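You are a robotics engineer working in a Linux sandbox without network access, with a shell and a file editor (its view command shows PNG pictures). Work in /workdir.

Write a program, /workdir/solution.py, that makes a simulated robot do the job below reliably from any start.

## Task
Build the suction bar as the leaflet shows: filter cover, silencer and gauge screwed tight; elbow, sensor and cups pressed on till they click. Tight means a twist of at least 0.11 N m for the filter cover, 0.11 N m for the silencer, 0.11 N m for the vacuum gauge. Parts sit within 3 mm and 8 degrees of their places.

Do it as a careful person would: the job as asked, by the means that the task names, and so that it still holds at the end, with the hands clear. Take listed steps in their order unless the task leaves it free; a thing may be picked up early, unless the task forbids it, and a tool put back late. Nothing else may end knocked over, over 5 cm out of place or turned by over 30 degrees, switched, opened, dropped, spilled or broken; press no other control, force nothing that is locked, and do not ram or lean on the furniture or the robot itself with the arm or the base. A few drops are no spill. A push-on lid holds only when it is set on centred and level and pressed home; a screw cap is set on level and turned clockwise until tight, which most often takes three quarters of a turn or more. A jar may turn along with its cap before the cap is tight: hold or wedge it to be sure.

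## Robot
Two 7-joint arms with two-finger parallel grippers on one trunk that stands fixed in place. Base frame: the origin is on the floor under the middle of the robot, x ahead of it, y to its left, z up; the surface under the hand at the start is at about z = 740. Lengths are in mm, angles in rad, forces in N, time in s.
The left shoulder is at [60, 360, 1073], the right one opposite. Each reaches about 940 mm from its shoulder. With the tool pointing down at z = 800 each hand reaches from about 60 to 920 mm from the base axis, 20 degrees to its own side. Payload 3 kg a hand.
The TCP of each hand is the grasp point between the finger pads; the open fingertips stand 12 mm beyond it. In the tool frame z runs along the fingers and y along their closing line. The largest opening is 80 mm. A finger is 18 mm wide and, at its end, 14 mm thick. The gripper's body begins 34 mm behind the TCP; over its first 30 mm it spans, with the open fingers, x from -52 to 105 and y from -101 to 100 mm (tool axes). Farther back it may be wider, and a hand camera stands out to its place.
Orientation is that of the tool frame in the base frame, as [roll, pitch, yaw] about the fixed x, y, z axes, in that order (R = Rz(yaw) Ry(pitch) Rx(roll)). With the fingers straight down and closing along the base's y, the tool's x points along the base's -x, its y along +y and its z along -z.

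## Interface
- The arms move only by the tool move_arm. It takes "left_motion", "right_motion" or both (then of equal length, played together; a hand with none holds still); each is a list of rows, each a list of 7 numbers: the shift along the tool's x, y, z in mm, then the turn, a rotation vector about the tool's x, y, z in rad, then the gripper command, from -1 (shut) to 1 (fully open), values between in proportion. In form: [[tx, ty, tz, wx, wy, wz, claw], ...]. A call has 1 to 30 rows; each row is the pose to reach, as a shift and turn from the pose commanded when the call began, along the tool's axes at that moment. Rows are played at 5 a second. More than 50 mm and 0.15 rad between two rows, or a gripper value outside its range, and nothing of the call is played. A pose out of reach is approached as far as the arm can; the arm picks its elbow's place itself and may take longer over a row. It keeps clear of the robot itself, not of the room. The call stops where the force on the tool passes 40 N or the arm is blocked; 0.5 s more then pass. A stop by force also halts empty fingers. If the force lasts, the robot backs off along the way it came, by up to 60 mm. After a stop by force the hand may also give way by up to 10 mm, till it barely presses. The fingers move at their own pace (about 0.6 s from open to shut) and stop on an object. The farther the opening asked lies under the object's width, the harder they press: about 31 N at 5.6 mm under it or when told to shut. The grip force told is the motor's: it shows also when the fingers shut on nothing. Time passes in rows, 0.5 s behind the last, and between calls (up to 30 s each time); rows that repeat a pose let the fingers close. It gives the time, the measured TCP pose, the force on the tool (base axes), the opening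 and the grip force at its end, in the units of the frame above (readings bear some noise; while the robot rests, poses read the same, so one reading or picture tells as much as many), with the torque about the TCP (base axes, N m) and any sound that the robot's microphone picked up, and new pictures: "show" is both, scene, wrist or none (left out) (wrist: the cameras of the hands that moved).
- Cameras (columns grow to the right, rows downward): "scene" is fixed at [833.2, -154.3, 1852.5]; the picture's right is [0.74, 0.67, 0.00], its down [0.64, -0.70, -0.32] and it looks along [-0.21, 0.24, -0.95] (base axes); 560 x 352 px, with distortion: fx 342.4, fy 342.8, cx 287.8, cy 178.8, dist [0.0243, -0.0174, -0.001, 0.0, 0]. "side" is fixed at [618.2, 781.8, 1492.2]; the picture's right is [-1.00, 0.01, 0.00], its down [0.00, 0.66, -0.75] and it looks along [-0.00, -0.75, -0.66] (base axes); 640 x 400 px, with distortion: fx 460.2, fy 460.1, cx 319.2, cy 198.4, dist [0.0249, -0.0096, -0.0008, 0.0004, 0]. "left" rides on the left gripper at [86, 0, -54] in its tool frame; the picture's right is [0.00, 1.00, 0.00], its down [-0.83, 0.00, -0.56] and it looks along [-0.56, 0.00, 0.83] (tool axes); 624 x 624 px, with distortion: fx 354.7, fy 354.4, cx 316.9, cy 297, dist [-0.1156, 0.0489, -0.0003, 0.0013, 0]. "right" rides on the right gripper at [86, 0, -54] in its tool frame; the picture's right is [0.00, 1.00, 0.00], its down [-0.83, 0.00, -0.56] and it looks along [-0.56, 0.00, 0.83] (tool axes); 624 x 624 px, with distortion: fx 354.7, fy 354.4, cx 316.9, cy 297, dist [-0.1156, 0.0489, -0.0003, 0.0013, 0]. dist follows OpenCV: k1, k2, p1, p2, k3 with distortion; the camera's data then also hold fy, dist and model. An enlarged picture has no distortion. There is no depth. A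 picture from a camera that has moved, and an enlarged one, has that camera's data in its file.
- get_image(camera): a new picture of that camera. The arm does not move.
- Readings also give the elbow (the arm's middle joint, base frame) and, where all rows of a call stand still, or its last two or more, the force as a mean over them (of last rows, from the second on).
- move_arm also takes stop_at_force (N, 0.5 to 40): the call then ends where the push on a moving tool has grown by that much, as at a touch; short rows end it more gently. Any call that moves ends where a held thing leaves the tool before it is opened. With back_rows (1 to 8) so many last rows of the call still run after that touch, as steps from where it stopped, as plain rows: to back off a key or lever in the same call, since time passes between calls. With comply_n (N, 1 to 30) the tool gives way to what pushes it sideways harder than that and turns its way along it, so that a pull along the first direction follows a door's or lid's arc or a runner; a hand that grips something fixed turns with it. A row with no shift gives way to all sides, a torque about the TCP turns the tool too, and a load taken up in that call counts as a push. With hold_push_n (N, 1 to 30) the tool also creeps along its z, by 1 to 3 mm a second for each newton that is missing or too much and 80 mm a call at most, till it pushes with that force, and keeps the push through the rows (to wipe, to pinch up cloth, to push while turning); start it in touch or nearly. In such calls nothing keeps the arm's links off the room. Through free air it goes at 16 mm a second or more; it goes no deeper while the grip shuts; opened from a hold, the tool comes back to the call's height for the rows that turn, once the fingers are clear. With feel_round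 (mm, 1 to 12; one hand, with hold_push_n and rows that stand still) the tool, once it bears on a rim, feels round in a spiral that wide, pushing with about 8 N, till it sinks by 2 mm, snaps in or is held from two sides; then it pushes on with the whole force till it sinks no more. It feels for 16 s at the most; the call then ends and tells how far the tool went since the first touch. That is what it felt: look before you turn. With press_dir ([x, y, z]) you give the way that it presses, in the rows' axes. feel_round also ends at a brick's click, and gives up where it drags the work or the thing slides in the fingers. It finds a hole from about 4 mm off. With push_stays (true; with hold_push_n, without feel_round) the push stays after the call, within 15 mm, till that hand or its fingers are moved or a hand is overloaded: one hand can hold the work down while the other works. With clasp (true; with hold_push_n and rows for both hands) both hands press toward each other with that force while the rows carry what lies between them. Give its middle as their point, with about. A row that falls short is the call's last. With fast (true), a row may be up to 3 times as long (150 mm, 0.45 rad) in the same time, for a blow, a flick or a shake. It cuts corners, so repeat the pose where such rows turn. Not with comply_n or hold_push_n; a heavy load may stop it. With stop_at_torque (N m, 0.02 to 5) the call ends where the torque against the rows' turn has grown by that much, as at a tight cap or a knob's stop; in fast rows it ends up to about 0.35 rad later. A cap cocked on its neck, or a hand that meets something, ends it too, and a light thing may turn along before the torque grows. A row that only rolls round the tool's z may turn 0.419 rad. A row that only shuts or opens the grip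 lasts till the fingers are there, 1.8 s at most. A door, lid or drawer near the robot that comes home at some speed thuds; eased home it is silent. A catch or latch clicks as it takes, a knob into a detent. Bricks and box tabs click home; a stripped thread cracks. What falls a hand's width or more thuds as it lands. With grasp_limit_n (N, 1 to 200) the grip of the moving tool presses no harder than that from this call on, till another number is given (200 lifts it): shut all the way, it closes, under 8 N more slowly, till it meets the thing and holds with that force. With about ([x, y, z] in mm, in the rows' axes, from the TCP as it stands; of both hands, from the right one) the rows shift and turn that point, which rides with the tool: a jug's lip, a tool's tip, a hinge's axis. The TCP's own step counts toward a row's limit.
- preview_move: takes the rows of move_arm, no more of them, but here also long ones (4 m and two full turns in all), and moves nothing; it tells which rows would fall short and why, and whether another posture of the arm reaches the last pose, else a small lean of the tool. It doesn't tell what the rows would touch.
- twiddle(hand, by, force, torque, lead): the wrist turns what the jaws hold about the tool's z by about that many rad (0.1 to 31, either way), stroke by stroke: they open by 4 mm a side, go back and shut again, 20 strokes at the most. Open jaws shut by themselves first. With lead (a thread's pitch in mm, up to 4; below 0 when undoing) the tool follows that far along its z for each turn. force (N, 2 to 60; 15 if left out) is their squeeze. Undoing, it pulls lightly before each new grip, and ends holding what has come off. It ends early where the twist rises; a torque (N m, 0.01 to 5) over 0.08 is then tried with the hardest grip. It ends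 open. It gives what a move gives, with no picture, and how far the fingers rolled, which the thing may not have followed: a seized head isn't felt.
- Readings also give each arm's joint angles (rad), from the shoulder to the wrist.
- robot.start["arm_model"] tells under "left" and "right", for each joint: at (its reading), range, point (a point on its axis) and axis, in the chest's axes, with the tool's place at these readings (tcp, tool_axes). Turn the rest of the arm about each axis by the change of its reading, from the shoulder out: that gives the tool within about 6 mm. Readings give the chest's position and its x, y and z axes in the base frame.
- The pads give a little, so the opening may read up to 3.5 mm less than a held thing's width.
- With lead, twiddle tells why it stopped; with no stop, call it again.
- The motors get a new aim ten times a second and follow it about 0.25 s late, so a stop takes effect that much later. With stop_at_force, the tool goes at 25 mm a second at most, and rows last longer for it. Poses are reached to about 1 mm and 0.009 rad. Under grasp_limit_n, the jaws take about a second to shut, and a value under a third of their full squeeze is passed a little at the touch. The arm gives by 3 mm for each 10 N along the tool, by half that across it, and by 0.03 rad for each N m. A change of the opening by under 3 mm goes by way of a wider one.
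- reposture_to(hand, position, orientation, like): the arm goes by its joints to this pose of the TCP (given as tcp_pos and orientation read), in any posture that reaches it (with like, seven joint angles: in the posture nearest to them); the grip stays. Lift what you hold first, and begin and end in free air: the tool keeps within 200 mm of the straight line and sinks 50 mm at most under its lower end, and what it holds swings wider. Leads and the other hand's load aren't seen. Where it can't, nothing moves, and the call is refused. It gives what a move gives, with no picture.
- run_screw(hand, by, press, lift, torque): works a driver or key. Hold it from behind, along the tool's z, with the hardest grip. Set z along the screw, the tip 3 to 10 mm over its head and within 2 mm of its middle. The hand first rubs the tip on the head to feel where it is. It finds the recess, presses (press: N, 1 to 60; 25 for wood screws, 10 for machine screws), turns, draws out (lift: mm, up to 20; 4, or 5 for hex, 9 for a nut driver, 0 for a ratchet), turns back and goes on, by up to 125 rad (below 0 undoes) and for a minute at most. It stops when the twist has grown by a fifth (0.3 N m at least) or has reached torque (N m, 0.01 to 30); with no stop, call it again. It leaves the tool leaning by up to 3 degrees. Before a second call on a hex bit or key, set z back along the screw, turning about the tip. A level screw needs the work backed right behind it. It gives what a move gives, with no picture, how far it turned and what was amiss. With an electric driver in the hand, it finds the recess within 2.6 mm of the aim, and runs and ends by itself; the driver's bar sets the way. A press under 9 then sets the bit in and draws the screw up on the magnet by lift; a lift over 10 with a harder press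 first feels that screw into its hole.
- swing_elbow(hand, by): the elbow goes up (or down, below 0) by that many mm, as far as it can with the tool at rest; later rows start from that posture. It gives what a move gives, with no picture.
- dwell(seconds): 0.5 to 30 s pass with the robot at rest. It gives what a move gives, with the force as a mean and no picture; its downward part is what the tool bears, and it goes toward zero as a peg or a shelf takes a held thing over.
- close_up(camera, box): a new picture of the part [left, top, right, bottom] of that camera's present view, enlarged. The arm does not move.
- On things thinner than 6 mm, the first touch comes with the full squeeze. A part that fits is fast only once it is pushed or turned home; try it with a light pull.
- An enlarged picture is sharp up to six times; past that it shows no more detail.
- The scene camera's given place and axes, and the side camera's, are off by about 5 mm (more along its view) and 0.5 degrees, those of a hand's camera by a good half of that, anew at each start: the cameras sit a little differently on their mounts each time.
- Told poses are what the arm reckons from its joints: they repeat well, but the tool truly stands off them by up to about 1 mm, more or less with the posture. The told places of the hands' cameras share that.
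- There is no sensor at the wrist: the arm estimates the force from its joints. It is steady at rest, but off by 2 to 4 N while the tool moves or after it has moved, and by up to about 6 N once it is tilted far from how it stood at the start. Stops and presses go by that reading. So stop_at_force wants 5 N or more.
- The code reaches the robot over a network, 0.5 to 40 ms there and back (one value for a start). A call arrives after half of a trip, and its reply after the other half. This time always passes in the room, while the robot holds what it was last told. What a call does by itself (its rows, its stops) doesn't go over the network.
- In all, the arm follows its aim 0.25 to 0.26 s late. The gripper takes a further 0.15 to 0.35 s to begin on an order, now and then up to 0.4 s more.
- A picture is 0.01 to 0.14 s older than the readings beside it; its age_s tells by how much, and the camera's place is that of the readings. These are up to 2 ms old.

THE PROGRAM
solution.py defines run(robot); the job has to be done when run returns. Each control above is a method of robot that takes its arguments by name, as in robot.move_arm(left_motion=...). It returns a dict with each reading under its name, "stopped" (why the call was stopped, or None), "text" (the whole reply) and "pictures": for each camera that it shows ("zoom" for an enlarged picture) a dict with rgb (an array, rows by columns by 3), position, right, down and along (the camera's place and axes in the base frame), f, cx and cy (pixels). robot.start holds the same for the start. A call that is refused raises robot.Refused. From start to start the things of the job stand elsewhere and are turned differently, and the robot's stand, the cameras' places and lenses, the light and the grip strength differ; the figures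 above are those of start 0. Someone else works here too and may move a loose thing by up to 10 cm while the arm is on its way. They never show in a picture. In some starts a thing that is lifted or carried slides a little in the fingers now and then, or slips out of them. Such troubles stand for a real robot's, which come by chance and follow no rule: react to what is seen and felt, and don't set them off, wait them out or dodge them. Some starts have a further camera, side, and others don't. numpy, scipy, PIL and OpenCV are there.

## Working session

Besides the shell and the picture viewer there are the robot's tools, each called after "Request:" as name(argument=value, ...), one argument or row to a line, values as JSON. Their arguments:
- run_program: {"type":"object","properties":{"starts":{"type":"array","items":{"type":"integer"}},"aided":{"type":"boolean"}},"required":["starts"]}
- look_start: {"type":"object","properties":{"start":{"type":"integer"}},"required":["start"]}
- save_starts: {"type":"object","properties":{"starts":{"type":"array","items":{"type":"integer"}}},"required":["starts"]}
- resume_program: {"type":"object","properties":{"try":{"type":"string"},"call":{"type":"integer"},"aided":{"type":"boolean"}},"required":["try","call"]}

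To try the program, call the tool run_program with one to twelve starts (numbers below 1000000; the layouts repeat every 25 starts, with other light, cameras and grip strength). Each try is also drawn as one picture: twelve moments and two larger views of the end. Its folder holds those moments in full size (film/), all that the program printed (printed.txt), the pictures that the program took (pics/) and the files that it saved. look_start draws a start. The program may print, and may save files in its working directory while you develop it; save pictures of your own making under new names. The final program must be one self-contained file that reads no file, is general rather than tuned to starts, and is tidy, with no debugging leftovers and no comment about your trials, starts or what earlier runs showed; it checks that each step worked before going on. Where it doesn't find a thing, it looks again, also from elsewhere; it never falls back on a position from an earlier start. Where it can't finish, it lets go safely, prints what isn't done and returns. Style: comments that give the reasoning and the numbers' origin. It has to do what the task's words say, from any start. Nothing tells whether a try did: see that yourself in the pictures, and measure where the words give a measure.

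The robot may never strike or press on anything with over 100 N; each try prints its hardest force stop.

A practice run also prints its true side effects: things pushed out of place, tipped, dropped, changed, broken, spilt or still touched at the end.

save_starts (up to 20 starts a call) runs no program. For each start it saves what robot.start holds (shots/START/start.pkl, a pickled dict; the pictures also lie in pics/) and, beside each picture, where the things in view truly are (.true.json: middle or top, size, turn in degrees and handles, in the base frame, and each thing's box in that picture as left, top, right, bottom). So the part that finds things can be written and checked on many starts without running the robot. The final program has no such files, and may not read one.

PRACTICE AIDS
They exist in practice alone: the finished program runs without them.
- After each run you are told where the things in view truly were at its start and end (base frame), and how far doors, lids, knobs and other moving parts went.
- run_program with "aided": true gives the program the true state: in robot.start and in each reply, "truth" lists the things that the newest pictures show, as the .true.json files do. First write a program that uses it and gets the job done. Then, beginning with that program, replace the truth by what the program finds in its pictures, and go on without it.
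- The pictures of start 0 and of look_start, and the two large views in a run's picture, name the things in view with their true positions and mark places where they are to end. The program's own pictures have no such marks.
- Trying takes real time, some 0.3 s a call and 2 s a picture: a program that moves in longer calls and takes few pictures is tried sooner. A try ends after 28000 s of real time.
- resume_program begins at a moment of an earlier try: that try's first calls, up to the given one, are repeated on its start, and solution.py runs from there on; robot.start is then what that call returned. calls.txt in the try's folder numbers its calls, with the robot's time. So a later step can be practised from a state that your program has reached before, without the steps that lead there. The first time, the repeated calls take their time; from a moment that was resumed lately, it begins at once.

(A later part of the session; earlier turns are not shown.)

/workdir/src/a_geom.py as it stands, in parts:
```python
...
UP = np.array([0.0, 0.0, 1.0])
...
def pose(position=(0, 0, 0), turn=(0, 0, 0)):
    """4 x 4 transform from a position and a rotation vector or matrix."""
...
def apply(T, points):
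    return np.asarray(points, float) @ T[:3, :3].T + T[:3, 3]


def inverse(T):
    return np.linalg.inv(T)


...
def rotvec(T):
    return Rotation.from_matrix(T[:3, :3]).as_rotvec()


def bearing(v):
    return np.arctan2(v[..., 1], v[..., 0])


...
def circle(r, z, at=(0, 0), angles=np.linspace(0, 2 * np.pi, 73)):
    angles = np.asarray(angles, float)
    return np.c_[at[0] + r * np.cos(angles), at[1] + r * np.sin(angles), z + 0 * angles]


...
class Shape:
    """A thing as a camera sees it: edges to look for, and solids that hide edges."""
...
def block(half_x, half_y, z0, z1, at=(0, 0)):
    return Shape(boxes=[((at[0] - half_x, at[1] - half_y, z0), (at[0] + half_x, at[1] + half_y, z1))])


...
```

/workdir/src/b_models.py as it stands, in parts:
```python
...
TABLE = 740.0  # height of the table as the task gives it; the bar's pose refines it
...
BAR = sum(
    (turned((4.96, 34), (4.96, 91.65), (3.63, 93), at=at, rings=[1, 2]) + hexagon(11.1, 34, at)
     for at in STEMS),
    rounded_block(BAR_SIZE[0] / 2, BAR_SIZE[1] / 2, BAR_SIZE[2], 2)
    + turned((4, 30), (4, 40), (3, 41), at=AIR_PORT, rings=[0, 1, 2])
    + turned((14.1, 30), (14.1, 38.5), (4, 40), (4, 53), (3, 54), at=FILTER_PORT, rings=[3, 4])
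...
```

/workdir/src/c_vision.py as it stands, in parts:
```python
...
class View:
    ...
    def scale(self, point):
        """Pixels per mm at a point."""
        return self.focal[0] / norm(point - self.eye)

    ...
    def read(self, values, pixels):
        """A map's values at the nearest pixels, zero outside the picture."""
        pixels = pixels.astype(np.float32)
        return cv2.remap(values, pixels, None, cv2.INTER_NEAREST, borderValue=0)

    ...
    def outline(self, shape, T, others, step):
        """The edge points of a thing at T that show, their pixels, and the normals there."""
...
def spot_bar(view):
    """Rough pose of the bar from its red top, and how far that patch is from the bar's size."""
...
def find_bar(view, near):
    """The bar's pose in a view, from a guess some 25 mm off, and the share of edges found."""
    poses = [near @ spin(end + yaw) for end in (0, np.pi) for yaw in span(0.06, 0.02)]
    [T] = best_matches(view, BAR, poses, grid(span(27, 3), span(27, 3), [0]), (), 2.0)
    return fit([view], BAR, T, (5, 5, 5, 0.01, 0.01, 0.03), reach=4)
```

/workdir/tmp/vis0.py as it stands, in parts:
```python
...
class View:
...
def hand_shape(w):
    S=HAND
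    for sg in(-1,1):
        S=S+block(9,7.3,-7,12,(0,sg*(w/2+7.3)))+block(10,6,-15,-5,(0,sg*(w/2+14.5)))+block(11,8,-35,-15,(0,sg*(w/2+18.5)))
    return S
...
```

```bash
cd /workdir && cat src/c_vision.py
```

```text
# -------------------------------------------------------------------- seeing

class View:
    """A picture with its camera. screens are (shape, pose) pairs that stand in its way."""

    def __init__(self, picture, mount=np.eye(4), screens=()):
        axes = np.c_[picture["right"], picture["down"], picture["along"]]
        self.told = pose(picture["position"], Rotation.from_matrix(axes).as_matrix())
        self.T = self.told @ mount
        self.screens = list(screens)
        self.focal = np.array([picture["f"], picture.get("fy", picture["f"])])
        self.centre = np.array([picture["cx"], picture["cy"]]) - 0.5  # told from a pixel's corner
        self.distortion = picture.get("dist", np.zeros(5))
        self.image = cv2.GaussianBlur(np.asarray(picture["rgb"], np.float32), (0, 0), 0.8)
        self.size = np.array(self.image.shape[1::-1])
        # Most of a picture is plain, so its median slope is that of the camera's grain.
        self.grain = max(0.5, float(np.median(norm(np.diff(self.image[::5], axis=1)))))
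        self.white = self.table_colour()
        self.maps = {}

    @property
    def eye(self):
        return self.T[:3, 3]

    def table_colour(self):
        """The table makes up the brighter part of the colourless pixels."""
        pixels = self.image[::4, ::4].reshape(-1, 3)
        tint = np.ptp(pixels, axis=1) / (pixels.mean(1) + 1)
        pixels = pixels[tint <= max(0.25, np.percentile(tint, 10))]
        order = np.argsort(pixels.mean(1))
        return np.median(pixels[order[int(0.6 * len(order)):int(0.9 * len(order))]], axis=0) + 1

    def project(self, points):
        p = (np.asarray(points, float) - self.eye) @ self.T[:3, :3]
        depth = np.maximum(p[..., 2], 1.0)
        x, y = np.clip(p[..., 0] / depth, -3, 3), np.clip(p[..., 1] / depth, -3, 3)
        k1, k2, p1, p2, k3 = self.distortion
        r2 = x * x + y * y
        gain = 1 + r2 * (k1 + r2 * (k2 + r2 * k3))
        bent = [x * gain + 2 * p1 * x * y + p2 * (r2 + 2 * x * x),
                y * gain + 2 * p2 * x * y + p1 * (r2 + 2 * y * y)]
        return np.stack(bent, -1) * self.focal + self.centre

    def scale(self, point):
        """Pixels per mm at a point."""
        return self.focal[0] / norm(point - self.eye)

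    def holds(self, pixels):
        return ((pixels > 2) & (pixels < self.size - 3)).all(-1)

    def shows(self, points, others=()):
        """Which points are in the picture, and 1.5 mm clear of whatever stands before them."""
        shown = self.holds(self.project(points))
        for shape, T in [*self.screens, *others]:
            back = inverse(T)
            shown &= ~shape.hides(apply(back, points), apply(back, self.eye), 1.5)
        return shown

    def read(self, values, pixels):
        """A map's values at the nearest pixels, zero outside the picture."""
        pixels = pixels.astype(np.float32)
        return cv2.remap(values, pixels, None, cv2.INTER_NEAREST, borderValue=0)

    def colour(self, name):
        """How well each pixel, from 0 to 1, fits one of the COLOURS."""
        if "tones" not in self.maps:
            red, green, blue = np.log(self.image / self.white + 0.02).transpose(2, 0, 1)
            self.maps["tones"] = red - green, blue - green, np.maximum(np.maximum(red, green), blue)
        if name not in self.maps:
            limits = np.array(COLOURS[name], np.float32)
            limits[2] = np.log(limits[2])
            miss = sum(((tone - np.clip(tone, *limit)) / soft) ** 2
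                       for tone, limit, soft in zip(self.maps["tones"], limits, (0.05, 0.06, 0.25)))
            self.maps[name] = np.exp(-miss).astype(np.float32)
        return self.maps[name]

    def edge_field(self, blur):
        """Edges as vectors of twice their normal's angle, so that clutter sums to nothing."""
        blur = max(0.5, round(2 * blur) / 2)
        if blur not in self.maps:
            smooth = cv2.GaussianBlur(self.image, (0, 0), blur)
            gx, gy = (cv2.Sobel(smooth, -1, *order, scale=1 / 8) for order in ((1, 0), (0, 1)))
            xx, yy, xy = (np.einsum("ijk,ijk->ij", a, b) for a, b in ((gx, gx), (gy, gy), (gx, gy)))
            slope = np.sqrt(xx + yy) + 1e-6
            # Measured against its surroundings, a faint edge counts nearly as much as a bold one.
            nearby = cv2.GaussianBlur(slope, (0, 0), 3 * blur + 1.5) + self.grain / (0.5 + blur)
            strength = np.clip(slope / nearby - 0.5, 0, 1) / slope ** 2
            self.maps[blur] = np.dstack([(xx - yy) * strength, 2 * xy * strength])
        return self.maps[blur]

    def outline(self, shape, T, others, step):
        """The edge points of a thing at T that show, their pixels, and the normals there."""
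        eye = apply(inverse(T), self.eye)
        points, directions = shape.edges(eye, step)
        world = apply(T, points)
        shown = ~shape.hides(points, eye, -0.15) & self.shows(world, others)
        world, directions = world[shown], directions[shown] @ T[:3, :3].T
        pixels = self.project(world)
        tangents = self.project(world + 0.01 * directions) - pixels
        return world, pixels, tangents[:, ::-1] * (-1, 1) / (norm(tangents)[:, None] + 1e-12)

    def moved_pixels(self, points, shifts):
        """Pixels of the points under each of many small shifts: shifts by points by 2."""
        pixels = self.project(points)
        slopes = self.project(points + np.eye(3)[:, None]) - pixels
        return pixels + (shifts @ slopes.reshape(3, -1)).reshape(len(shifts), -1, 2)

    def edge_match(self, shape, T, shifts, others, coarse):
        """How well the edges match under each shift, if they may be coarse mm off."""
        points, _, normals = self.outline(shape, T, others, max(1.0, 2 * coarse))
        if len(points) < 8:
            return np.zeros(len(shifts))
        field = self.edge_field(coarse * self.scale(T[:3, 3]))
        nx, ny = normals.T
        wanted = np.c_[nx * nx - ny * ny, 2 * nx * ny].ravel()
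        seen = self.read(field, self.moved_pixels(points, shifts))
        return seen.reshape(len(shifts), -1) @ wanted / len(points)

    def colour_match(self, kind, T, shifts):
        """How well all of a part's patches that face the camera match, under each shift."""
        eye = apply(inverse(T), self.eye)
        sight = eye / norm(eye)
        matches = []
        for colour, where, points in kind.patches:
            if where == "side":
                points = apply(spin(bearing(eye)), points)
            if (where == "side" and abs(sight[2]) > 0.97) or (where == "top" and sight[2] < 0.45):
                continue
            pixels = self.moved_pixels(apply(T, points), shifts)
            matches.append(self.read(self.colour(colour), pixels).mean(1))
            if matches[0].max() < 0.3:
                return np.zeros(len(shifts))
        if not matches:
            return np.zeros(len(shifts))
        return np.exp(np.log(0.03 + 0.97 * np.array(matches)).mean(0))

    def nearest_edges(self, pixels, normals, reach):
        """How far along each normal the likeliest edge lies, and how far to trust it."""
        steps = span(reach + 1.5, 0.5)
        lines = pixels[:, None] + steps[:, None] * normals[:, None]
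        tangents = normals[:, None, ::-1] * (-1, 1)
        profile = np.mean([cv2.remap(self.image, (lines + aside * tangents).astype(np.float32), None,
                                     cv2.INTER_CUBIC, borderMode=cv2.BORDER_REPLICATE)
                           for aside in (-1.5, 0, 1.5)], axis=0)
        slope = norm(profile[:, 2:] - profile[:, :-2])
        before, here, after, steps = slope[:, :-2], slope[:, 1:-1], slope[:, 2:], steps[2:-2]
        merit = ((here >= before) & (here > after)) * np.sqrt(here) * np.exp(-(steps / reach) ** 2)
        best = np.arange(len(pixels)), merit.argmax(1)
        a, b, c = before[best], here[best], after[best]
        between = np.clip(0.25 * (a - c) / np.minimum(a - 2 * b + c, -1e-6), -0.25, 0.25)
        return steps[best[1]] + between, np.clip(b / self.grain / 2 - 0.8, 0, 1) * (merit[best] > 0)


def fit(views, shape, T, spread, others=(), reach=1.5, frame=None, expected=None):
    """Move a thing from T till its edges lie on those of the views.

    spread says how far it may shift and turn from the expected pose, along and about the axes
    of frame; reach is how many mm its edges may be off at first. Gives the pose, and the share
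    of its edges that are really there.
    """
    frame = pose(T[:3, 3]) if frame is None else frame
    expected = T if expected is None else expected
    stiffness = np.diag(np.array(spread, float) ** -2)
    for reach in [*np.geomspace(reach, 0.35, 6), 0.35]:
        rows = []
        for view in views:
            scale = view.scale(T[:3, 3])
            points, pixels, normals = view.outline(shape, T, others, max(0.7, 3 / scale))
            if len(points) < 8:
                continue
            limit = max(1.2, reach * np.median(view.scale(points)))
            miss, trust = view.nearest_edges(pixels, normals, limit)
            pull = ((view.project(points + 0.01 * np.eye(3)[:, None]) - pixels) * normals).sum(2).T / 0.01
            pull = pull @ frame[:3, :3]
            lever = np.cross(apply(inverse(frame), points), pull)
            rows.append(np.c_[np.c_[pull, lever, miss] / limit, trust])
        if not rows:
            return T, 0.0
        rows = np.vstack(rows)
        slopes, miss, trust = rows[:, :6], rows[:, 6], rows[:, 7]
        so_far = inverse(frame) @ T @ inverse(expected) @ frame
        so_far, step = np.r_[so_far[:3, 3], rotvec(so_far)], np.zeros(6)
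        for _ in range(5):
            # Stray edges get little weight; neighbours err alike, so each counts for little.
            weighted = slopes.T * trust / (1 + ((miss - slopes @ step) / 0.5) ** 2) ** 2
            step = np.linalg.solve(weighted @ slopes + stiffness, weighted @ miss - stiffness @ so_far)
        T = frame @ pose(step[:3], step[3:]) @ inverse(frame) @ T
    return T, float(np.mean(trust * np.exp(-((miss - slopes @ step) / 0.6) ** 2)))


def best_matches(view, shape, poses, shifts, others, coarse, count=1):
    """The best few of all the poses under all the shifts, at most one for each pose."""
    found = []
    for T in poses:
        match = view.edge_match(shape, T, shifts, others, coarse)
        found.append((match.max(), pose(shifts[match.argmax()]) @ T))
    return [T for _, T in sorted(found, key=lambda pair: -pair[0])[:count]]


def spot_bar(view):
    """Rough pose of the bar from its red top, and how far that patch is from the bar's size."""
    x, y = np.arange(200, 1200, 2), np.arange(-800, 800, 2)  # all that the arms can reach
    plane = grid(x, y, [TABLE + BAR_SIZE[2]]).reshape(len(x), len(y), 3)
    red = (view.read(view.colour("red"), view.project(plane)) > 0.4).astype(np.uint8)
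    red = cv2.morphologyEx(red, cv2.MORPH_OPEN, np.ones((3, 3)))
    count, labels, stats, _ = cv2.connectedComponentsWithStats(red)
    if count < 2:
        return np.inf, None
    patch = plane[labels == 1 + np.argmax(stats[1:, cv2.CC_STAT_AREA])][:, :2]
    middle, sides, degrees = cv2.minAreaRect(patch.astype(np.float32))
    yaw = wrap(np.radians(degrees + 90 * (sides[0] > sides[1])), np.pi)
    return norm(np.sort(sides) - BAR_SIZE[:2]), pose((*middle, TABLE), yaw * UP)


def find_bar(view, near):
    """The bar's pose in a view, from a guess some 25 mm off, and the share of edges found."""
    poses = [near @ spin(end + yaw) for end in (0, np.pi) for yaw in span(0.06, 0.02)]
    [T] = best_matches(view, BAR, poses, grid(span(27, 3), span(27, 3), [0]), (), 2.0)
    return fit([view], BAR, T, (5, 5, 5, 0.01, 0.01, 0.03), reach=4)
```

```bash
cd /workdir && cat src/d_hand.py; cat tmp/survey0.py; cat tmp/mg.py; cat tmp/col.py
```

```text
# ----------------------------------------------------------------- the hands
# A stance is (x, y, z, heading, lean): the pinch point between the pads, the tool's turn about
# the vertical, and its turn about the closing line. At heading 0 the camera is on the robot's
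# side of the fingers; a positive lean raises the camera. The stems lie beyond the reach of an
# upright tool, so there the tool leans outward while the part hangs upright between the pads.

PINCH = 4.0           # the pinch point lies this far beyond the TCP, 8 mm short of the fingertips
FULL_OPENING = 80.0
PLAY = 6.0            # the jaws open by this much more than a part's width to let go of it
EASY_STRETCH = 698.0  # shoulder to wrist; by the arm model the straight arm measures 719 mm
FULL_STRETCH = 715.0
ROLL_MIDDLE, ROLL_RANGE = 0.79, 2.65  # the last joint's range, less 0.2 rad at either end


def tool_axes(stances):
    """Axes of the tool, as columns, for one stance or for many."""
    stances = np.asarray(stances, float)
    return Rotation.from_euler("ZY", stances[..., 3:]).as_matrix() * (-1, 1, -1)


def tool_pose(stance):
    axes = tool_axes(stance)
    return pose(stance[:3] - PINCH * axes[:, 2], axes)


def raised(stance, by):
    return np.asarray(stance, float) + (0, 0, by, 0, 0)


def hand_shape(opening):
    """The hand as boxes in the tool's frame; the first two are the fingertips."""
    shape = Shape()
    for half_x, half_y, z0, z1, out in ((9, 7.3, -7, 12, 7.3), (10, 6, -15, -5, 14.5), (11, 7.5, -35, -15, 18.5)):
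        for sign in (-1, 1):
            shape += block(half_x, half_y, z0, z1, (0, sign * (opening / 2 + out)))
    return (shape + block(19, 101, -100, -33.5)       # body
            + block(13, 17, -80, -42, (-39, 0))       # box opposite the camera
            + block(19, 15, -85, -48, (91, 0))        # camera
            + block(30, 6, -95, -68, (50, 0))         # its stalk
            + block(60, 60, -150, -100)               # flange
            + block(140, 65, -265, -150))             # wrist


class Hand:
    """One arm with its gripper and camera."""

    def __init__(self, robot, name):
        self.robot, self.name, self.reply = robot, name, robot.start
        chest = pose(robot.start["chest position"], np.transpose(robot.start["chest axes"]))
        self.shoulder = apply(chest, robot.start["arm_model"][name]["point"][0])
        self.outward = 1 if name == "left" else -1
        self.mount = np.eye(4)  # from the camera as told to the camera as it really sits
        self.opening = min(self.width, FULL_OPENING)

    @property
    def T(self):
        turn = Rotation.from_euler("xyz", self.reply[f"{self.name}_orientation"])
        return pose(self.reply[f"{self.name}_tcp_pos"], turn.as_matrix())

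    @property
    def width(self):
        return self.reply[f"{self.name}_gripper_width"]

    @property
    def stance(self):
        T = self.T
        heading = bearing(T[:3, 1]) - np.pi / 2
        return self.unwound(np.r_[apply(T, PINCH * UP), heading, np.arctan2(T[2, 0], -T[2, 2])])

    def roll(self, stances):
        """How far the last joint is from the middle of its range."""
        return stances[..., 3] - bearing(stances[..., :3] - self.shoulder) + self.outward * ROLL_MIDDLE

    def unwound(self, stances):
        """The same stances with the headings counted as the last joint can reach them."""
        stances = np.array(stances, float)
        roll = self.roll(stances)
        stances[..., 3] += wrap(roll) - roll
        return stances

    def stretch(self, stances):
        """Shoulder to wrist, which by the arm model is 207 mm behind the TCP and 88 mm aside."""
        axis = tool_axes(stances)[..., 2]
        arm = stances[..., :3] - (207 + PINCH) * axis - self.shoulder
        lengthwise = (arm * axis).sum(-1)
        return np.hypot(lengthwise, norm(arm - lengthwise[..., None] * axis) - 88)

    def within_reach(self, stance, limit=EASY_STRETCH):
        """The stance, drawn in toward the shoulder as far as it has to be."""
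        stance = np.array(stance, float)
        inward = self.shoulder[:2] - stance[:2]
        for _ in range(200):
            if self.stretch(stance) <= limit:
                break
            stance[:2] += 2 * inward / norm(inward)
        return stance

    def play(self, stances, openings=None, **options):
        """One row for each stance. Gives why the arm stopped early, or None."""
        openings = [self.opening] * len(stances) if openings is None else openings
        for first in range(0, len(stances), 30):
            back, rows = inverse(self.T), []
            for stance, opening in zip(stances[first:first + 30], openings[first:]):
                move = back @ tool_pose(stance)
                claw = np.clip(2 * opening / FULL_OPENING - 1, -1, 1)
                rows.append([float(value) for value in (*move[:3, 3], *rotvec(move), claw)])
            self.reply = self.robot.move_arm(**{f"{self.name}_motion": rows}, **options)
            if self.reply["stopped"]:
                return self.reply["stopped"]
        return None

    def move(self, *stances, pace=45.0, **options):
        """Go through the stances in straight lines, pace mm to a row."""
        rows, start = [], self.stance
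        for number, end in enumerate(stances):
            way = end - start
            # A row may turn 0.15 rad; a repeated row keeps the arm from cutting a corner.
            count = int(max(norm(way[:3]) / pace, norm(way[3:]) / 0.135)) + 1
            rows += [start] * (number > 0)
            rows += [self.within_reach(start + way * (i + 1) / count, FULL_STRETCH + 2) for i in range(count)]
            start = end
        return self.play(rows, **options)

    def travel(self, stance, height):
        """Go to a stance by way of a height that clears everything, and make sure of arriving."""
        here, stance = self.stance, self.unwound(stance)
        over = [raised(end, height - end[2]) for end in (here, stance) if end[2] < height - 1]
        stopped = self.move(*over, stance)
        if not stopped and norm(self.stance[:3] - stance[:3]) > 3:
            stopped = self.move(stance)
        if stopped or norm(self.stance[:3] - stance[:3]) > 6:
            raise Trouble(f"the {self.name} hand did not get to its place ({stopped or 'out of reach'})")

    def jaws(self, opening, **options):
        """Open or shut the fingers with the arm at rest."""
        self.opening = float(np.clip(opening, 0, FULL_OPENING))
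        row = [0.0] * 6 + [2 * self.opening / FULL_OPENING - 1]
        self.reply = self.robot.move_arm(**{f"{self.name}_motion": [row]}, **options)

    def look(self):
        picture = self.robot.get_image(camera=self.name)["pictures"][self.name]
        return View(picture, self.mount, [(hand_shape(self.width), self.T)])

    def look_closely(self, points, margin):
        """An enlarged picture of the points and margin mm around them."""
        wide = View(self.robot.start["pictures"][self.name])
        start = Hand(self.robot, self.name).T
        wide.T = self.T @ inverse(start) @ wide.told @ self.mount
        pixels = wide.project(points)
        half = np.ptp(pixels, axis=0).max() / 2 + margin * wide.scale(np.mean(points, axis=0))
        half = np.clip(half, wide.size.min() / 12, wide.size.min() / 2)  # sharp up to six times
        middle = np.clip((pixels.min(0) + pixels.max(0)) / 2, half, wide.size - half)
        box = [int(value) for value in (*(middle - half), *(middle + half))]
        picture = self.robot.close_up(camera=self.name, box=box)["pictures"]["zoom"]
        return View(picture, self.mount, [(hand_shape(self.width), self.T)])


import pickle
def run(robot):
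    hands=[Hand(robot,'left'),Hand(robot,'right')]
    log=[]
    def snap(h,tag,zooms=()):
        p=robot.get_image(camera=h.name)['pictures'][h.name]
        z=[robot.close_up(camera=h.name,box=b)['pictures']['zoom'] for b in zooms]
        log.append(dict(tag=tag,hand=h.name,T=h.T,pic=p,zooms=z,w=h.width,q=h.reply[h.name+'_joint angles']))
    def park(h):
        s=h.stance; p=np.array([560,480*h.outward,980.]); h.travel(np.r_[p,s[3]-bearing(s[:3]-h.shoulder)+bearing(p-h.shoulder),0],900)
    park(hands[0])
    for h in hands[::-1]:
        h.travel([650,310*h.outward,970,0,0],900); snap(h,'survey',[[160,20,470,330]] if h.name=='left' else [])
        h.travel([620,40+90*h.outward,970,0,0],900); snap(h,'survey')
        P=np.array([810,50+40*h.outward,770.]); az=bearing(P-h.shoulder)
        for rel,lean in((0,-.25),(1.6,0),(3.1,.35)):
            s=np.r_[P,az-h.outward*rel,lean]; s[:3]-=170*tool_axes(s)[:,2]
            h.travel(h.within_reach(s,690),900); snap(h,'bar')
        if h.name=='right': park(h)
    pickle.dump(log,open('survey.pkl','wb'))
import sys,cv2,numpy as np,os
# usage: mg.py out cols scale rot files...
out,cols,sc,rot=sys.argv[1],int(sys.argv[2]),float(sys.argv[3]),int(sys.argv[4])
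ims=[]
for f in sys.argv[5:]:
    im=cv2.imread(f)
    if rot: im=im[::-1,::-1].copy()
    im=cv2.resize(im,None,fx=sc,fy=sc,interpolation=cv2.INTER_AREA if sc<1 else cv2.INTER_CUBIC)
    cv2.putText(im,os.path.basename(f)[:-4],(3,14),0,0.45,(0,255,255),1)
    ims.append(im)
H=max(i.shape[0] for i in ims);W=max(i.shape[1] for i in ims)
ims=[cv2.copyMakeBorder(i,0,H-i.shape[0],0,W-i.shape[1],0) for i in ims]
while len(ims)%cols: ims.append(np.zeros_like(ims[0]))
cv2.imwrite(out,np.vstack([np.hstack(ims[i:i+cols]) for i in range(0,len(ims),cols)]))
exec(open('/workdir/tmp/vis0.py').read())
import json,glob,collections
def truth(s):
    T={}
    for f in glob.glob(f'shots/{s}/pics/*.true.json'):
        for t in json.load(open(f))['things']: T[(t['name'],tuple(t['centre']))]=t
    out=[]
    for t in T.values():
        n=t['name'].split()[-1]; c=np.array(t['centre'][:2]+[748.]); a=np.radians(t['yaw']); u=np.array([np.cos(a),np.sin(a),0])
        if n=='elbow': c=c+6*u
        out.append((n,c,a))
        if n=='cartridge': out+=[(m,c+60*(i+1)*u,a) for i,m in enumerate(['silencer','gauge','sensor'])]
    return out
if __name__=='__main__':
  Z={'bush':[('top',8,18),('side',10,9)],'filter':[('top',7.5,26),('side',10,13),('hole',0,26)],'cartridge':[('top',2,36),('side',6,20)],'cover':[('top',8,41),('side',17.5,30),('ring',18.4,6)],
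   'silencer':[('top',3,38),('rim',12.5,38),('side',15,20)],'gauge':[('top',11,32),('side',20,23)],'sensor':[('top',5,32),('side',11,16),('tray',22,0)],'elbow':[('brass',8,6),('black',8,20),('top',1,30)],'cup':[('top',20,32)],'spring':[('side',7,15)]}
  S=collections.defaultdict(list); ims=[]
  for s in range(25):
    d=pickle.load(open(f'shots/{s}/start.pkl','rb'))
    for cam in('left','right'):
        v=View(d['pictures'][cam]); v.c-=.5
        px=v.img[:400:4,::4].reshape(-1,3); g=px.mean(1); ok=(np.ptp(px,axis=1)<0.25*g); lo,hi=np.percentile(g[ok],[60,90]); white=np.median(px[ok&(g>=lo)&(g<=hi)],0)
        S['white'].append([np.log(white[0]/white[1]),np.log(white[2]/white[1]),white.mean()])
        for n,c,a in truth(s)+[('bar',np.array([810,50,770]),0)]:
            e=v.T[:3,3]-c; e[2]=0; dist=norm(e); e/=dist
            for zn,r,z in Z.get(n,[('top',0,0)]):
                uv=v.project(c+r*e+z*UP)
                if v.inside(uv,10) and uv[1]<385 and dist>120:
                    k=v.sample(uv[None,None])[0,0]/white+0.02
                    S[n+'.'+zn].append([np.log(k[0]/k[1]),np.log(k[2]/k[1]),k.max()])
        if s%4==1: ims.append(cv2.resize(v.pic['rgb'][:420,:,::-1],None,fx=.66,fy=.66,interpolation=cv2.INTER_AREA))
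  for k in sorted(S):
    p=np.percentile(S[k],[12,50,88],axis=0).T
    print(f'{k:16s}{len(S[k]):3d}',' | '.join(' '.join(f'{x:5.2f}' for x in r) for r in p))
  cv2.imwrite('tmp/a.png',np.vstack([np.hstack(ims[i:i+4]) for i in range(0,12,4)]))
```

```bash
cd /workdir && cat > tmp/lib.py <<'EOF'
import glob,pickle,json,time,sys
for _f in sorted(glob.glob('/workdir/src/[a-z]_*.py')): exec(compile(open(_f).read(),_f,'exec'))
np.set_printoptions(precision=2,suppress=True,linewidth=170)
def truth(s):
    T={}
    for f in glob.glob(f'/workdir/shots/{s%25}/pics/*.true.json'):
        for t in json.load(open(f))['things']: T[(t['name'],tuple(t['centre']))]=t
    out=[]
    for t in T.values():
        n=t['name'].split()[-1]; c=np.array(t['centre'][:2]+[748.]); a=np.radians(t['yaw']); u=np.array([np.cos(a),np.sin(a),0])
        if n=='elbow': c=c+6*u
        out.append((n,c,a))
        if n=='cartridge': out+=[(m,c+60*(i+1)*u,a) for i,m in enumerate(['silencer','gauge','sensor'])]
    return out
def overlay(view,items,scale=1,text=''):
    im=np.clip(view.image,0,255).astype(np.uint8)[...,::-1].copy()
    im=cv2.resize(im,None,fx=scale,fy=scale,interpolation=cv2.INTER_CUBIC)
    for k,(shape,T,*rest) in enumerate(items):
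        _,px,_=view.outline(shape,T,rest[0] if rest else (),max(0.7,4/view.scale(T[:3,3])/scale))
        for p in (px+.5)*scale-.5: cv2.circle(im,tuple(int(round(x*8)) for x in p),6,[(0,255,0),(255,0,255),(0,255,255)][k%3],-1,cv2.LINE_AA,3)
    cv2.putText(im,text,(3,16),0,0.55,(0,255,255),1)
    return im
def montage(ims,cols,out='/workdir/tmp/a.png',sc=1):
    ims=[cv2.resize(i,None,fx=sc,fy=sc,interpolation=cv2.INTER_AREA) for i in ims]
    H=max(i.shape[0] for i in ims);W=max(i.shape[1] for i in ims)
    ims=[cv2.copyMakeBorder(i,0,H-i.shape[0],0,W-i.shape[1],0) for i in ims]
    while len(ims)%cols: ims.append(np.zeros_like(ims[0]))
    cv2.imwrite(out,np.vstack([np.hstack(ims[i:i+cols]) for i in range(0,len(ims),cols)]))
EOF
cat > tmp/t1.py <<'EOF'
exec(open('/workdir/tmp/lib.py').read())
log=pickle.load(open('runs/010_start1/survey.pkl','rb'))
ims=[]
for e in log:
    v=View(e['pic'],screens=[(hand_shape(e['w']),e['T'])])
    t=time.time(); miss,near=spot_bar(v); t1=time.time()
    T,q=find_bar(v,pose([800,60,740])); 
    print(e['tag'],e['hand'],round(miss),None if near is None else near[:3,3],T[:3,3],rotvec(T)*1000,round(q,2),round(t1-t,2),round(time.time()-t1,2))
    ims.append(overlay(v,[(BAR,T)],text=e['tag']+' '+e['hand']))
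montage(ims,4,sc=.7)
EOF
python tmp/t1.py
```

```text
survey right 173 [803. -54. 740.] [773.  33. 740.] [  0.   0. -60.] 0.0 0.07 0.1
survey right 36 [806.  49. 740.] [773.  33. 740.] [  0.   0. -60.] 0.0 0.05 0.11
bar right 28 [816.  50. 740.] [773.  33. 740.] [  0.   0. -60.] 0.0 0.04 0.12
bar right 3 [811.  51. 740.] [773.  33. 740.] [  0.   0. -60.] 0.0 0.04 0.11
bar right 3 [809.  55. 740.] [773.  33. 740.] [  0.   0. -60.] 0.0 0.04 0.11
survey left 86 [808.  94. 740.] [773.  33. 740.] [  0.   0. -60.] 0.0 0.04 0.1
survey left 44 [812.  50. 740.] [773.  33. 740.] [  0.   0. -60.] 0.0 0.04 0.1
bar left 32 [816.  49. 740.] [773.  33. 740.] [  0.   0. -60.] 0.0 0.04 0.1
bar left 4 [809.  48. 740.] [773.  33. 740.] [  0.   0. -60.] 0.0 0.04 0.1
bar left 4 [809.  52. 740.] [773.  33. 740.] [  0.   0. -60.] 0.0 0.04 0.11
```

View /workdir/tmp/a.png

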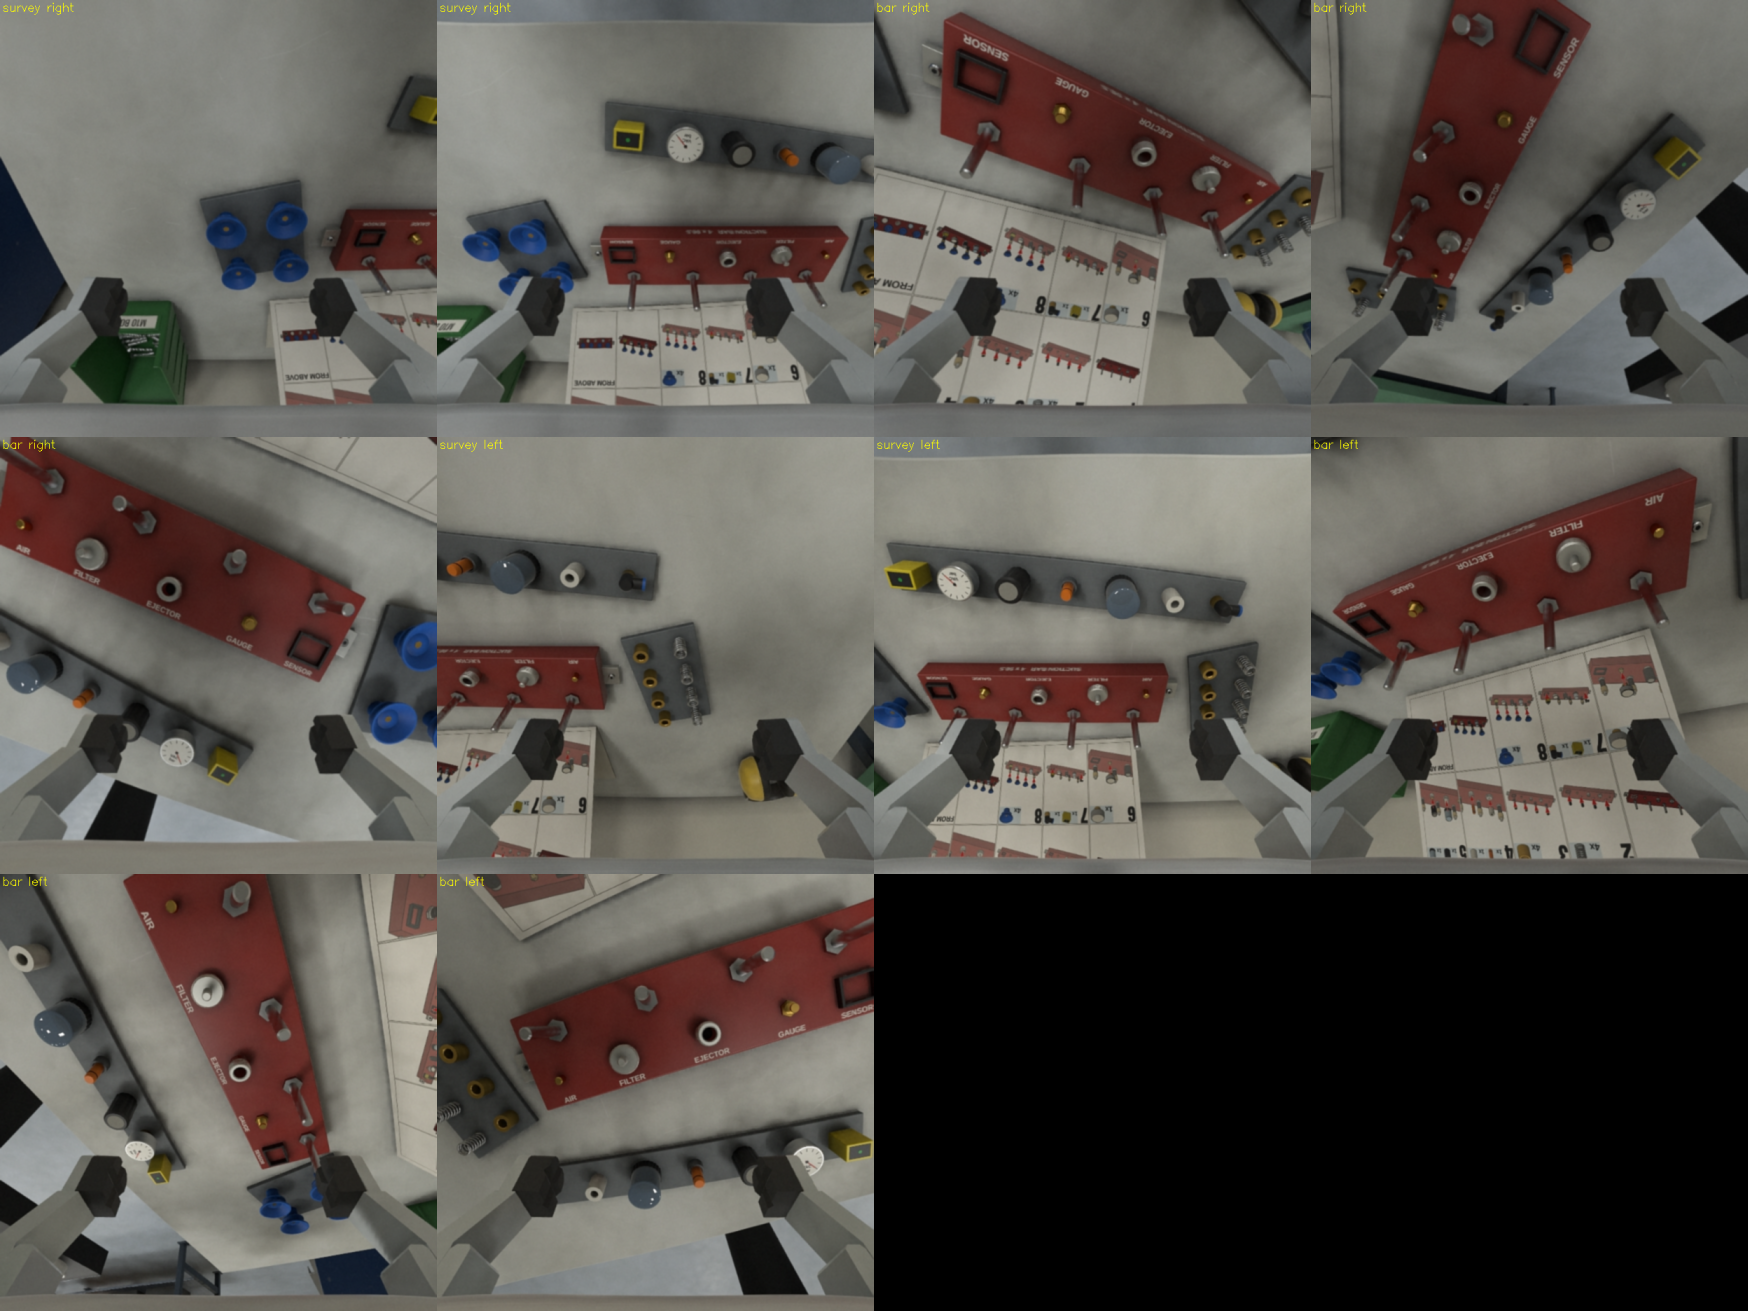

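```bash
cd /workdir && python - <<'EOF'
import re
s=open('src/d_hand.py').read()
old=s[s.index('def hand_shape'):s.index('class Hand')]
new='''def gripper_shape(opening):
    """Fingers and body as boxes in the tool's frame; the first two are the fingertips."""
    shape = Shape()
    for half_x, half_y, z0, z1, out in ((9, 7.3, -7, 12, 7.3), (10, 6, -15, -5, 14.5), (11, 7.5, -35, -15, 18.5)):
        for sign in (-1, 1):
            shape += block(half_x, half_y, z0, z1, (0, sign * (opening / 2 + out)))
    return shape + block(19, 101, -100, -33.5)


WRIST = (block(13, 17, -80, -42, (-39, 0))     # box opposite the camera
         + block(19, 15, -85, -48, (91, 0))    # camera
         + block(30, 6, -95, -68, (50, 0))     # its stalk
         + block(60, 60, -150, -100)           # flange
         + block(140, 65, -265, -150))         # last links


'''
s=s.replace(old,new).replace('hand_shape(','gripper_shape(')
open('src/d_hand.py','w').write(s)
EOF
sed -i 's/hand_shape/gripper_shape/' tmp/t1.py && python tmp/t1.py
```

```text
survey right 173 [803. -54. 740.] [810.92  49.73 738.31] [-0.01  1.51  0.63] 0.8 0.06 0.18
survey right 36 [806.  49. 740.] [810.42  49.47 738.89] [ 0.88  1.86 -0.06] 0.85 0.04 0.21
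bar right 28 [816.  50. 740.] [810.63  49.91 739.43] [ 1.31  1.86 -0.59] 0.8 0.04 0.25
bar right 3 [811.  51. 740.] [811.09  51.52 739.06] [ 1.73  3.3  -1.03] 0.78 0.04 0.25
bar right 3 [809.  55. 740.] [809.03  52.35 739.49] [ 2.85  3.09 -0.75] 0.74 0.04 0.27
survey left 86 [808.  94. 740.] [809.93  49.59 743.01] [-1.35 -2.41  2.2 ] 0.82 0.04 0.18
survey left 44 [812.  50. 740.] [808.45  50.47 743.52] [ 1.36 -2.48  5.47] 0.85 0.04 0.22
bar left 32 [816.  49. 740.] [807.46  50.2  742.91] [-1.66 -4.53  4.42] 0.86 0.04 0.25
bar left 4 [809.  48. 740.] [809.11  50.43 743.41] [-4.51  5.5   4.7 ] 0.78 0.03 0.24
bar left 4 [809.  52. 740.] [808.63  49.64 743.19] [-0.65  9.03  4.86] 0.77 0.03 0.23
```

View /workdir/tmp/a.png

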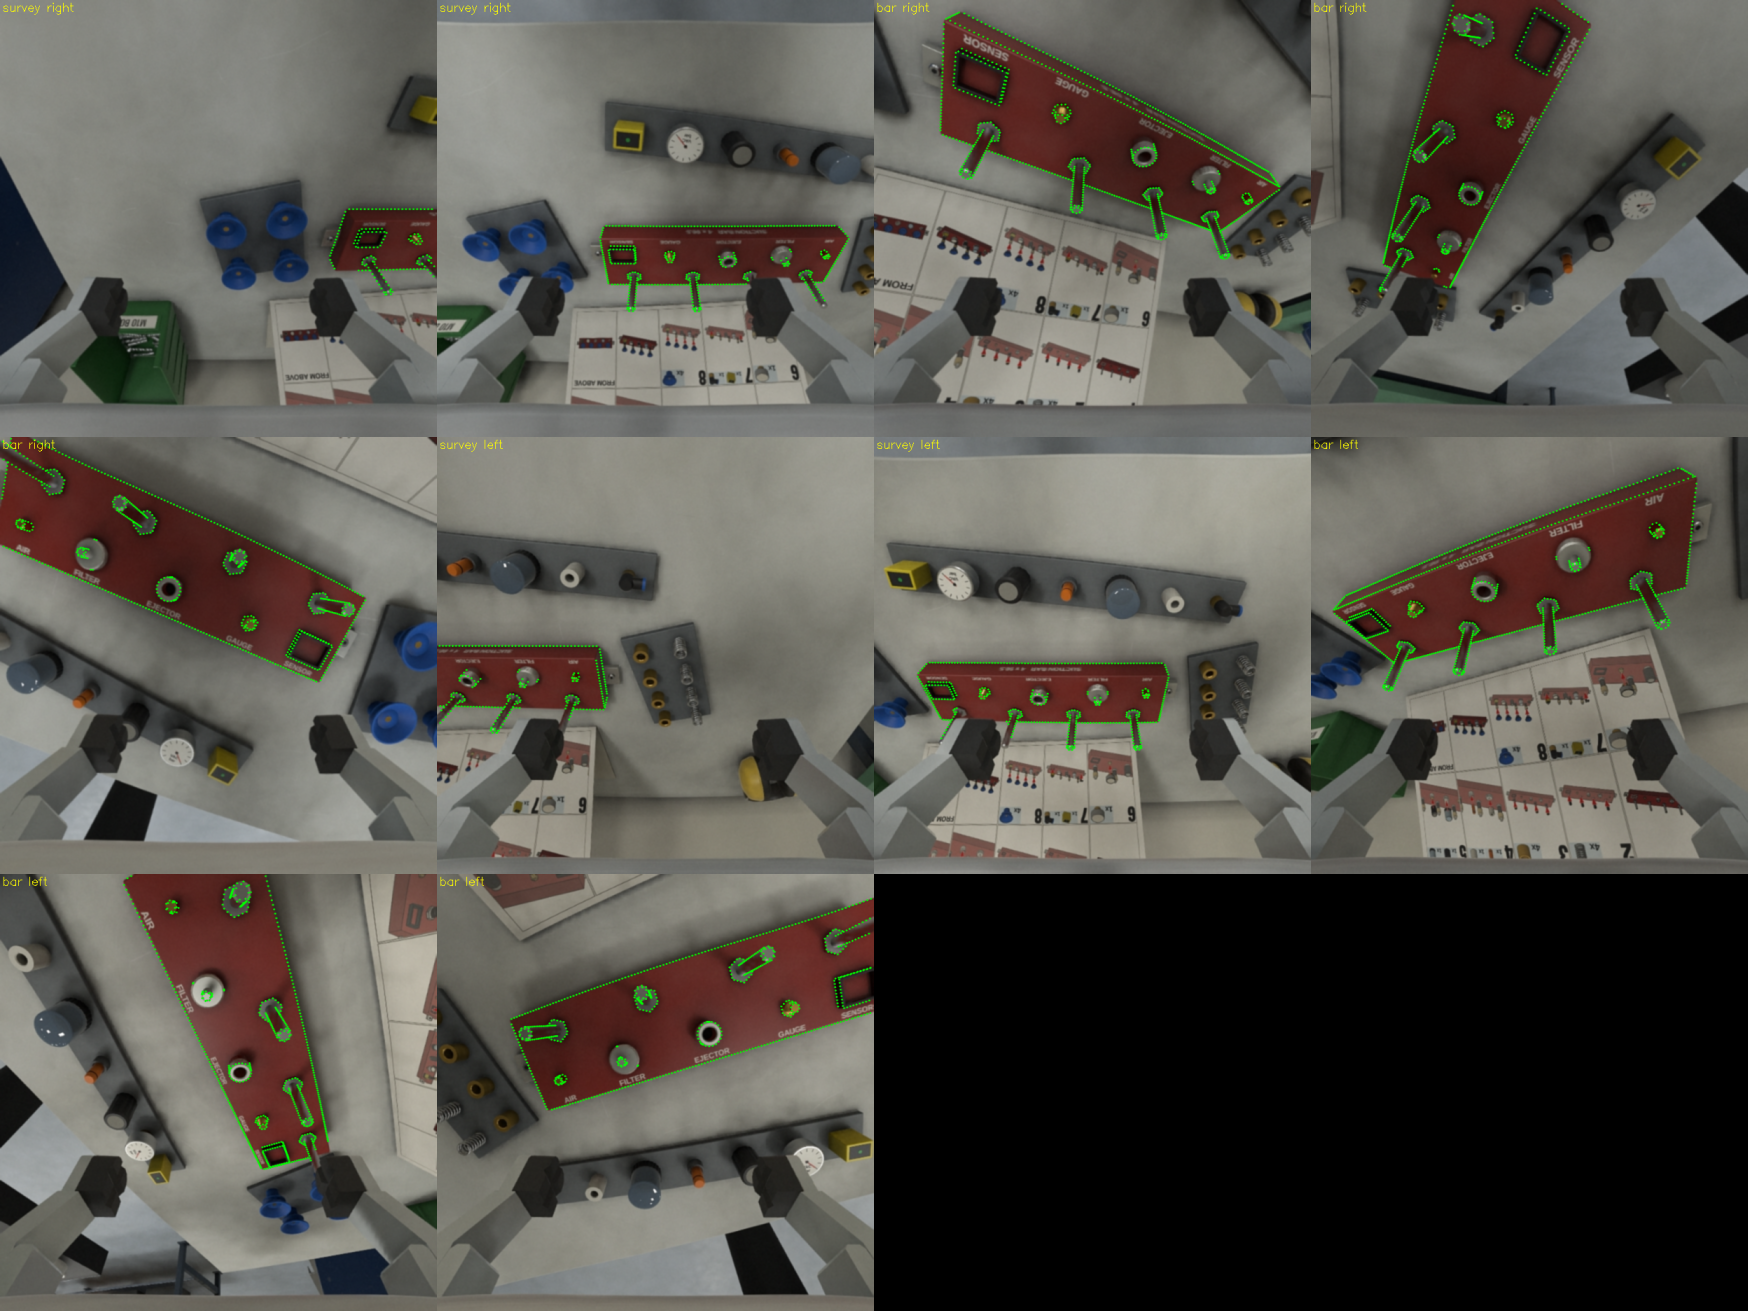

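```bash
cd /workdir && cat >> src/c_vision.py <<'EOF'


def calibrate(sightings):
    """The bar's pose and each hand camera's true mount, from (hand, view, bar as seen there).

    The bar stands still, so it has to come out in one place from all sides.
    """
    hands = list(dict.fromkeys(hand for hand, _, _ in sightings))
    rough = sightings[-1][2]
    rough = pose((*rough[:2, 3], TABLE), bearing(rough[:3, 0]) * UP)
    measured = []
    for hand, view, T in sightings:
        points = view.outline(BAR, T, (), 12)[0]
        measured.append((hands.index(hand), view.told, apply(inverse(T), points), apply(inverse(view.T), points)))

    def unpack(x):
        return rough @ pose(x[:3], x[3] * UP), [pose(m[:3], m[3:]) for m in x[4:].reshape(-1, 6)]

    # What the task says of the mounts; a told pose is good to about half a millimetre.
    spread = np.array([50, 50, 2, 0.1] + [2, 2, 2.5, 0.004, 0.004, 0.004] * len(hands))

    def misses(x):
        bar, mounts = unpack(x)
        rows = [(apply(told @ mounts[i], seen) - apply(bar, points)).ravel() / 0.5 / np.sqrt(len(points))
                for i, told, points, seen in measured]
        return np.concatenate([*rows, x / spread])

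    bar, mounts = unpack(least_squares(misses, 0 * spread, x_scale=spread).x)
    return bar, dict(zip(hands, mounts))
EOF
cat > tmp/t2.py <<'EOF'
exec(open('/workdir/tmp/lib.py').read())
M={}
for s in (1,5,9,13,16,22):
    log=pickle.load(open(f'runs/010_start{s}/survey.pkl','rb'))
    S=[]
    for e in log:
        v=View(e['pic'],screens=[(gripper_shape(e['w']),e['T'])])
        T,q=find_bar(v,pose([800,60,740])); 
        if q>0.5: S.append((e['hand'],v,T))
        else: print('bad',e['tag'],q)
    for sel in (range(len(S)),[1,3,4,6,8,9],[1,4,6,9]):
        t=time.time();bar,m=calibrate([S[i] for i in sel])
        res=[apply(v.told@m[h]@inverse(v.T)@T,[0,0,40])-apply(bar,[0,0,40]) for h,v,T in S]
        print(s,bar[:3,3],rotvec(bar)[2].round(4),*[np.r_[x[:3,3],rotvec(x)*1000] for x in m.values()],'res',np.sqrt(np.mean(np.square(res),0)),round(time.time()-t,2))
        M.setdefault(s,m)
pickle.dump(M,open('tmp/mounts.pkl','wb'))
EOF
python tmp/t2.py
```

```text
1 [809.54  50.39 740.31] 0.0024 [ 0.81  0.08 -1.33 -0.89  1.61 -0.84] [ 0.54 -0.59  2.8   1.9  -1.18  0.32] res [0.53 0.59 0.21] 0.06
1 [809.38  50.53 741.1 ] 0.0042 [ 1.2   0.6  -1.86 -0.66  1.31 -1.95] [-0.27 -0.23  2.14  2.05  0.1  -1.58] res [0.66 0.63 0.28] 0.04
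1 [809.37  50.66 741.11] 0.0046 [ 0.9   0.23 -1.89 -1.37  1.46 -1.88] [-0.62 -0.1   2.19  1.64  0.76 -1.78] res [0.75 0.7  0.28] 0.03
5 [809.67  50.81 739.35] 0.0024 [-0.05 -1.66 -3.32 -0.47 -2.03  0.76] [-1.75 -3.11 -2.02  1.54 -0.3   1.82] res [0.29 0.59 0.24] 0.07
5 [809.48  50.95 739.83] 0.0037 [ 0.25 -1.32 -3.54 -0.05 -2.12 -1.24] [-2.05 -2.9  -2.51  1.24 -0.52 -0.27] res [0.36 0.68 0.44] 0.05
5 [809.58  50.98 739.45] 0.0038 [ 0.15 -1.32 -3.21  0.46 -1.96 -0.93] [-2.11 -2.88 -2.07  1.67 -0.58 -0.89] res [0.43 0.7  0.42] 0.03
9 [809.9   50.26 739.55] 0.0024 [-1.44 -0.49  0.84 -1.81  1.43 -6.86] [ 0.08 -2.39  1.97 -0.42 -0.32 -8.75] res [0.71 0.39 0.27] 0.06
9 [809.72  50.2  740.29] 0.0023 [-1.21  0.27  0.35 -1.17  1.   -7.27] [-0.17 -2.18  1.38  0.14  0.02 -7.31] res [0.76 0.42 0.45] 0.05
9 [809.59  50.23 740.84] 0.0022 [-1.51  0.4  -0.37 -0.92  1.04 -7.07] [-0.56 -2.11  0.88 -0.71  0.45 -7.03] res [0.81 0.44 0.45] 0.04
bad bar 0.4806420505127636
13 [810.12  49.5  739.18] 0.0001 [-0.83  1.9  -1.43 -2.34  4.52 -0.21] [-1.67  0.7   2.76 -0.42 -1.35 -5.96] res [0.35 0.43 0.3 ] 0.06Traceback (most recent call last):
  File "/workdir/tmp/t2.py", line 12, in <module>
    t=time.time();bar,m=calibrate([S[i] for i in sel])
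                                   ~^^^
IndexError: list index out of range
```

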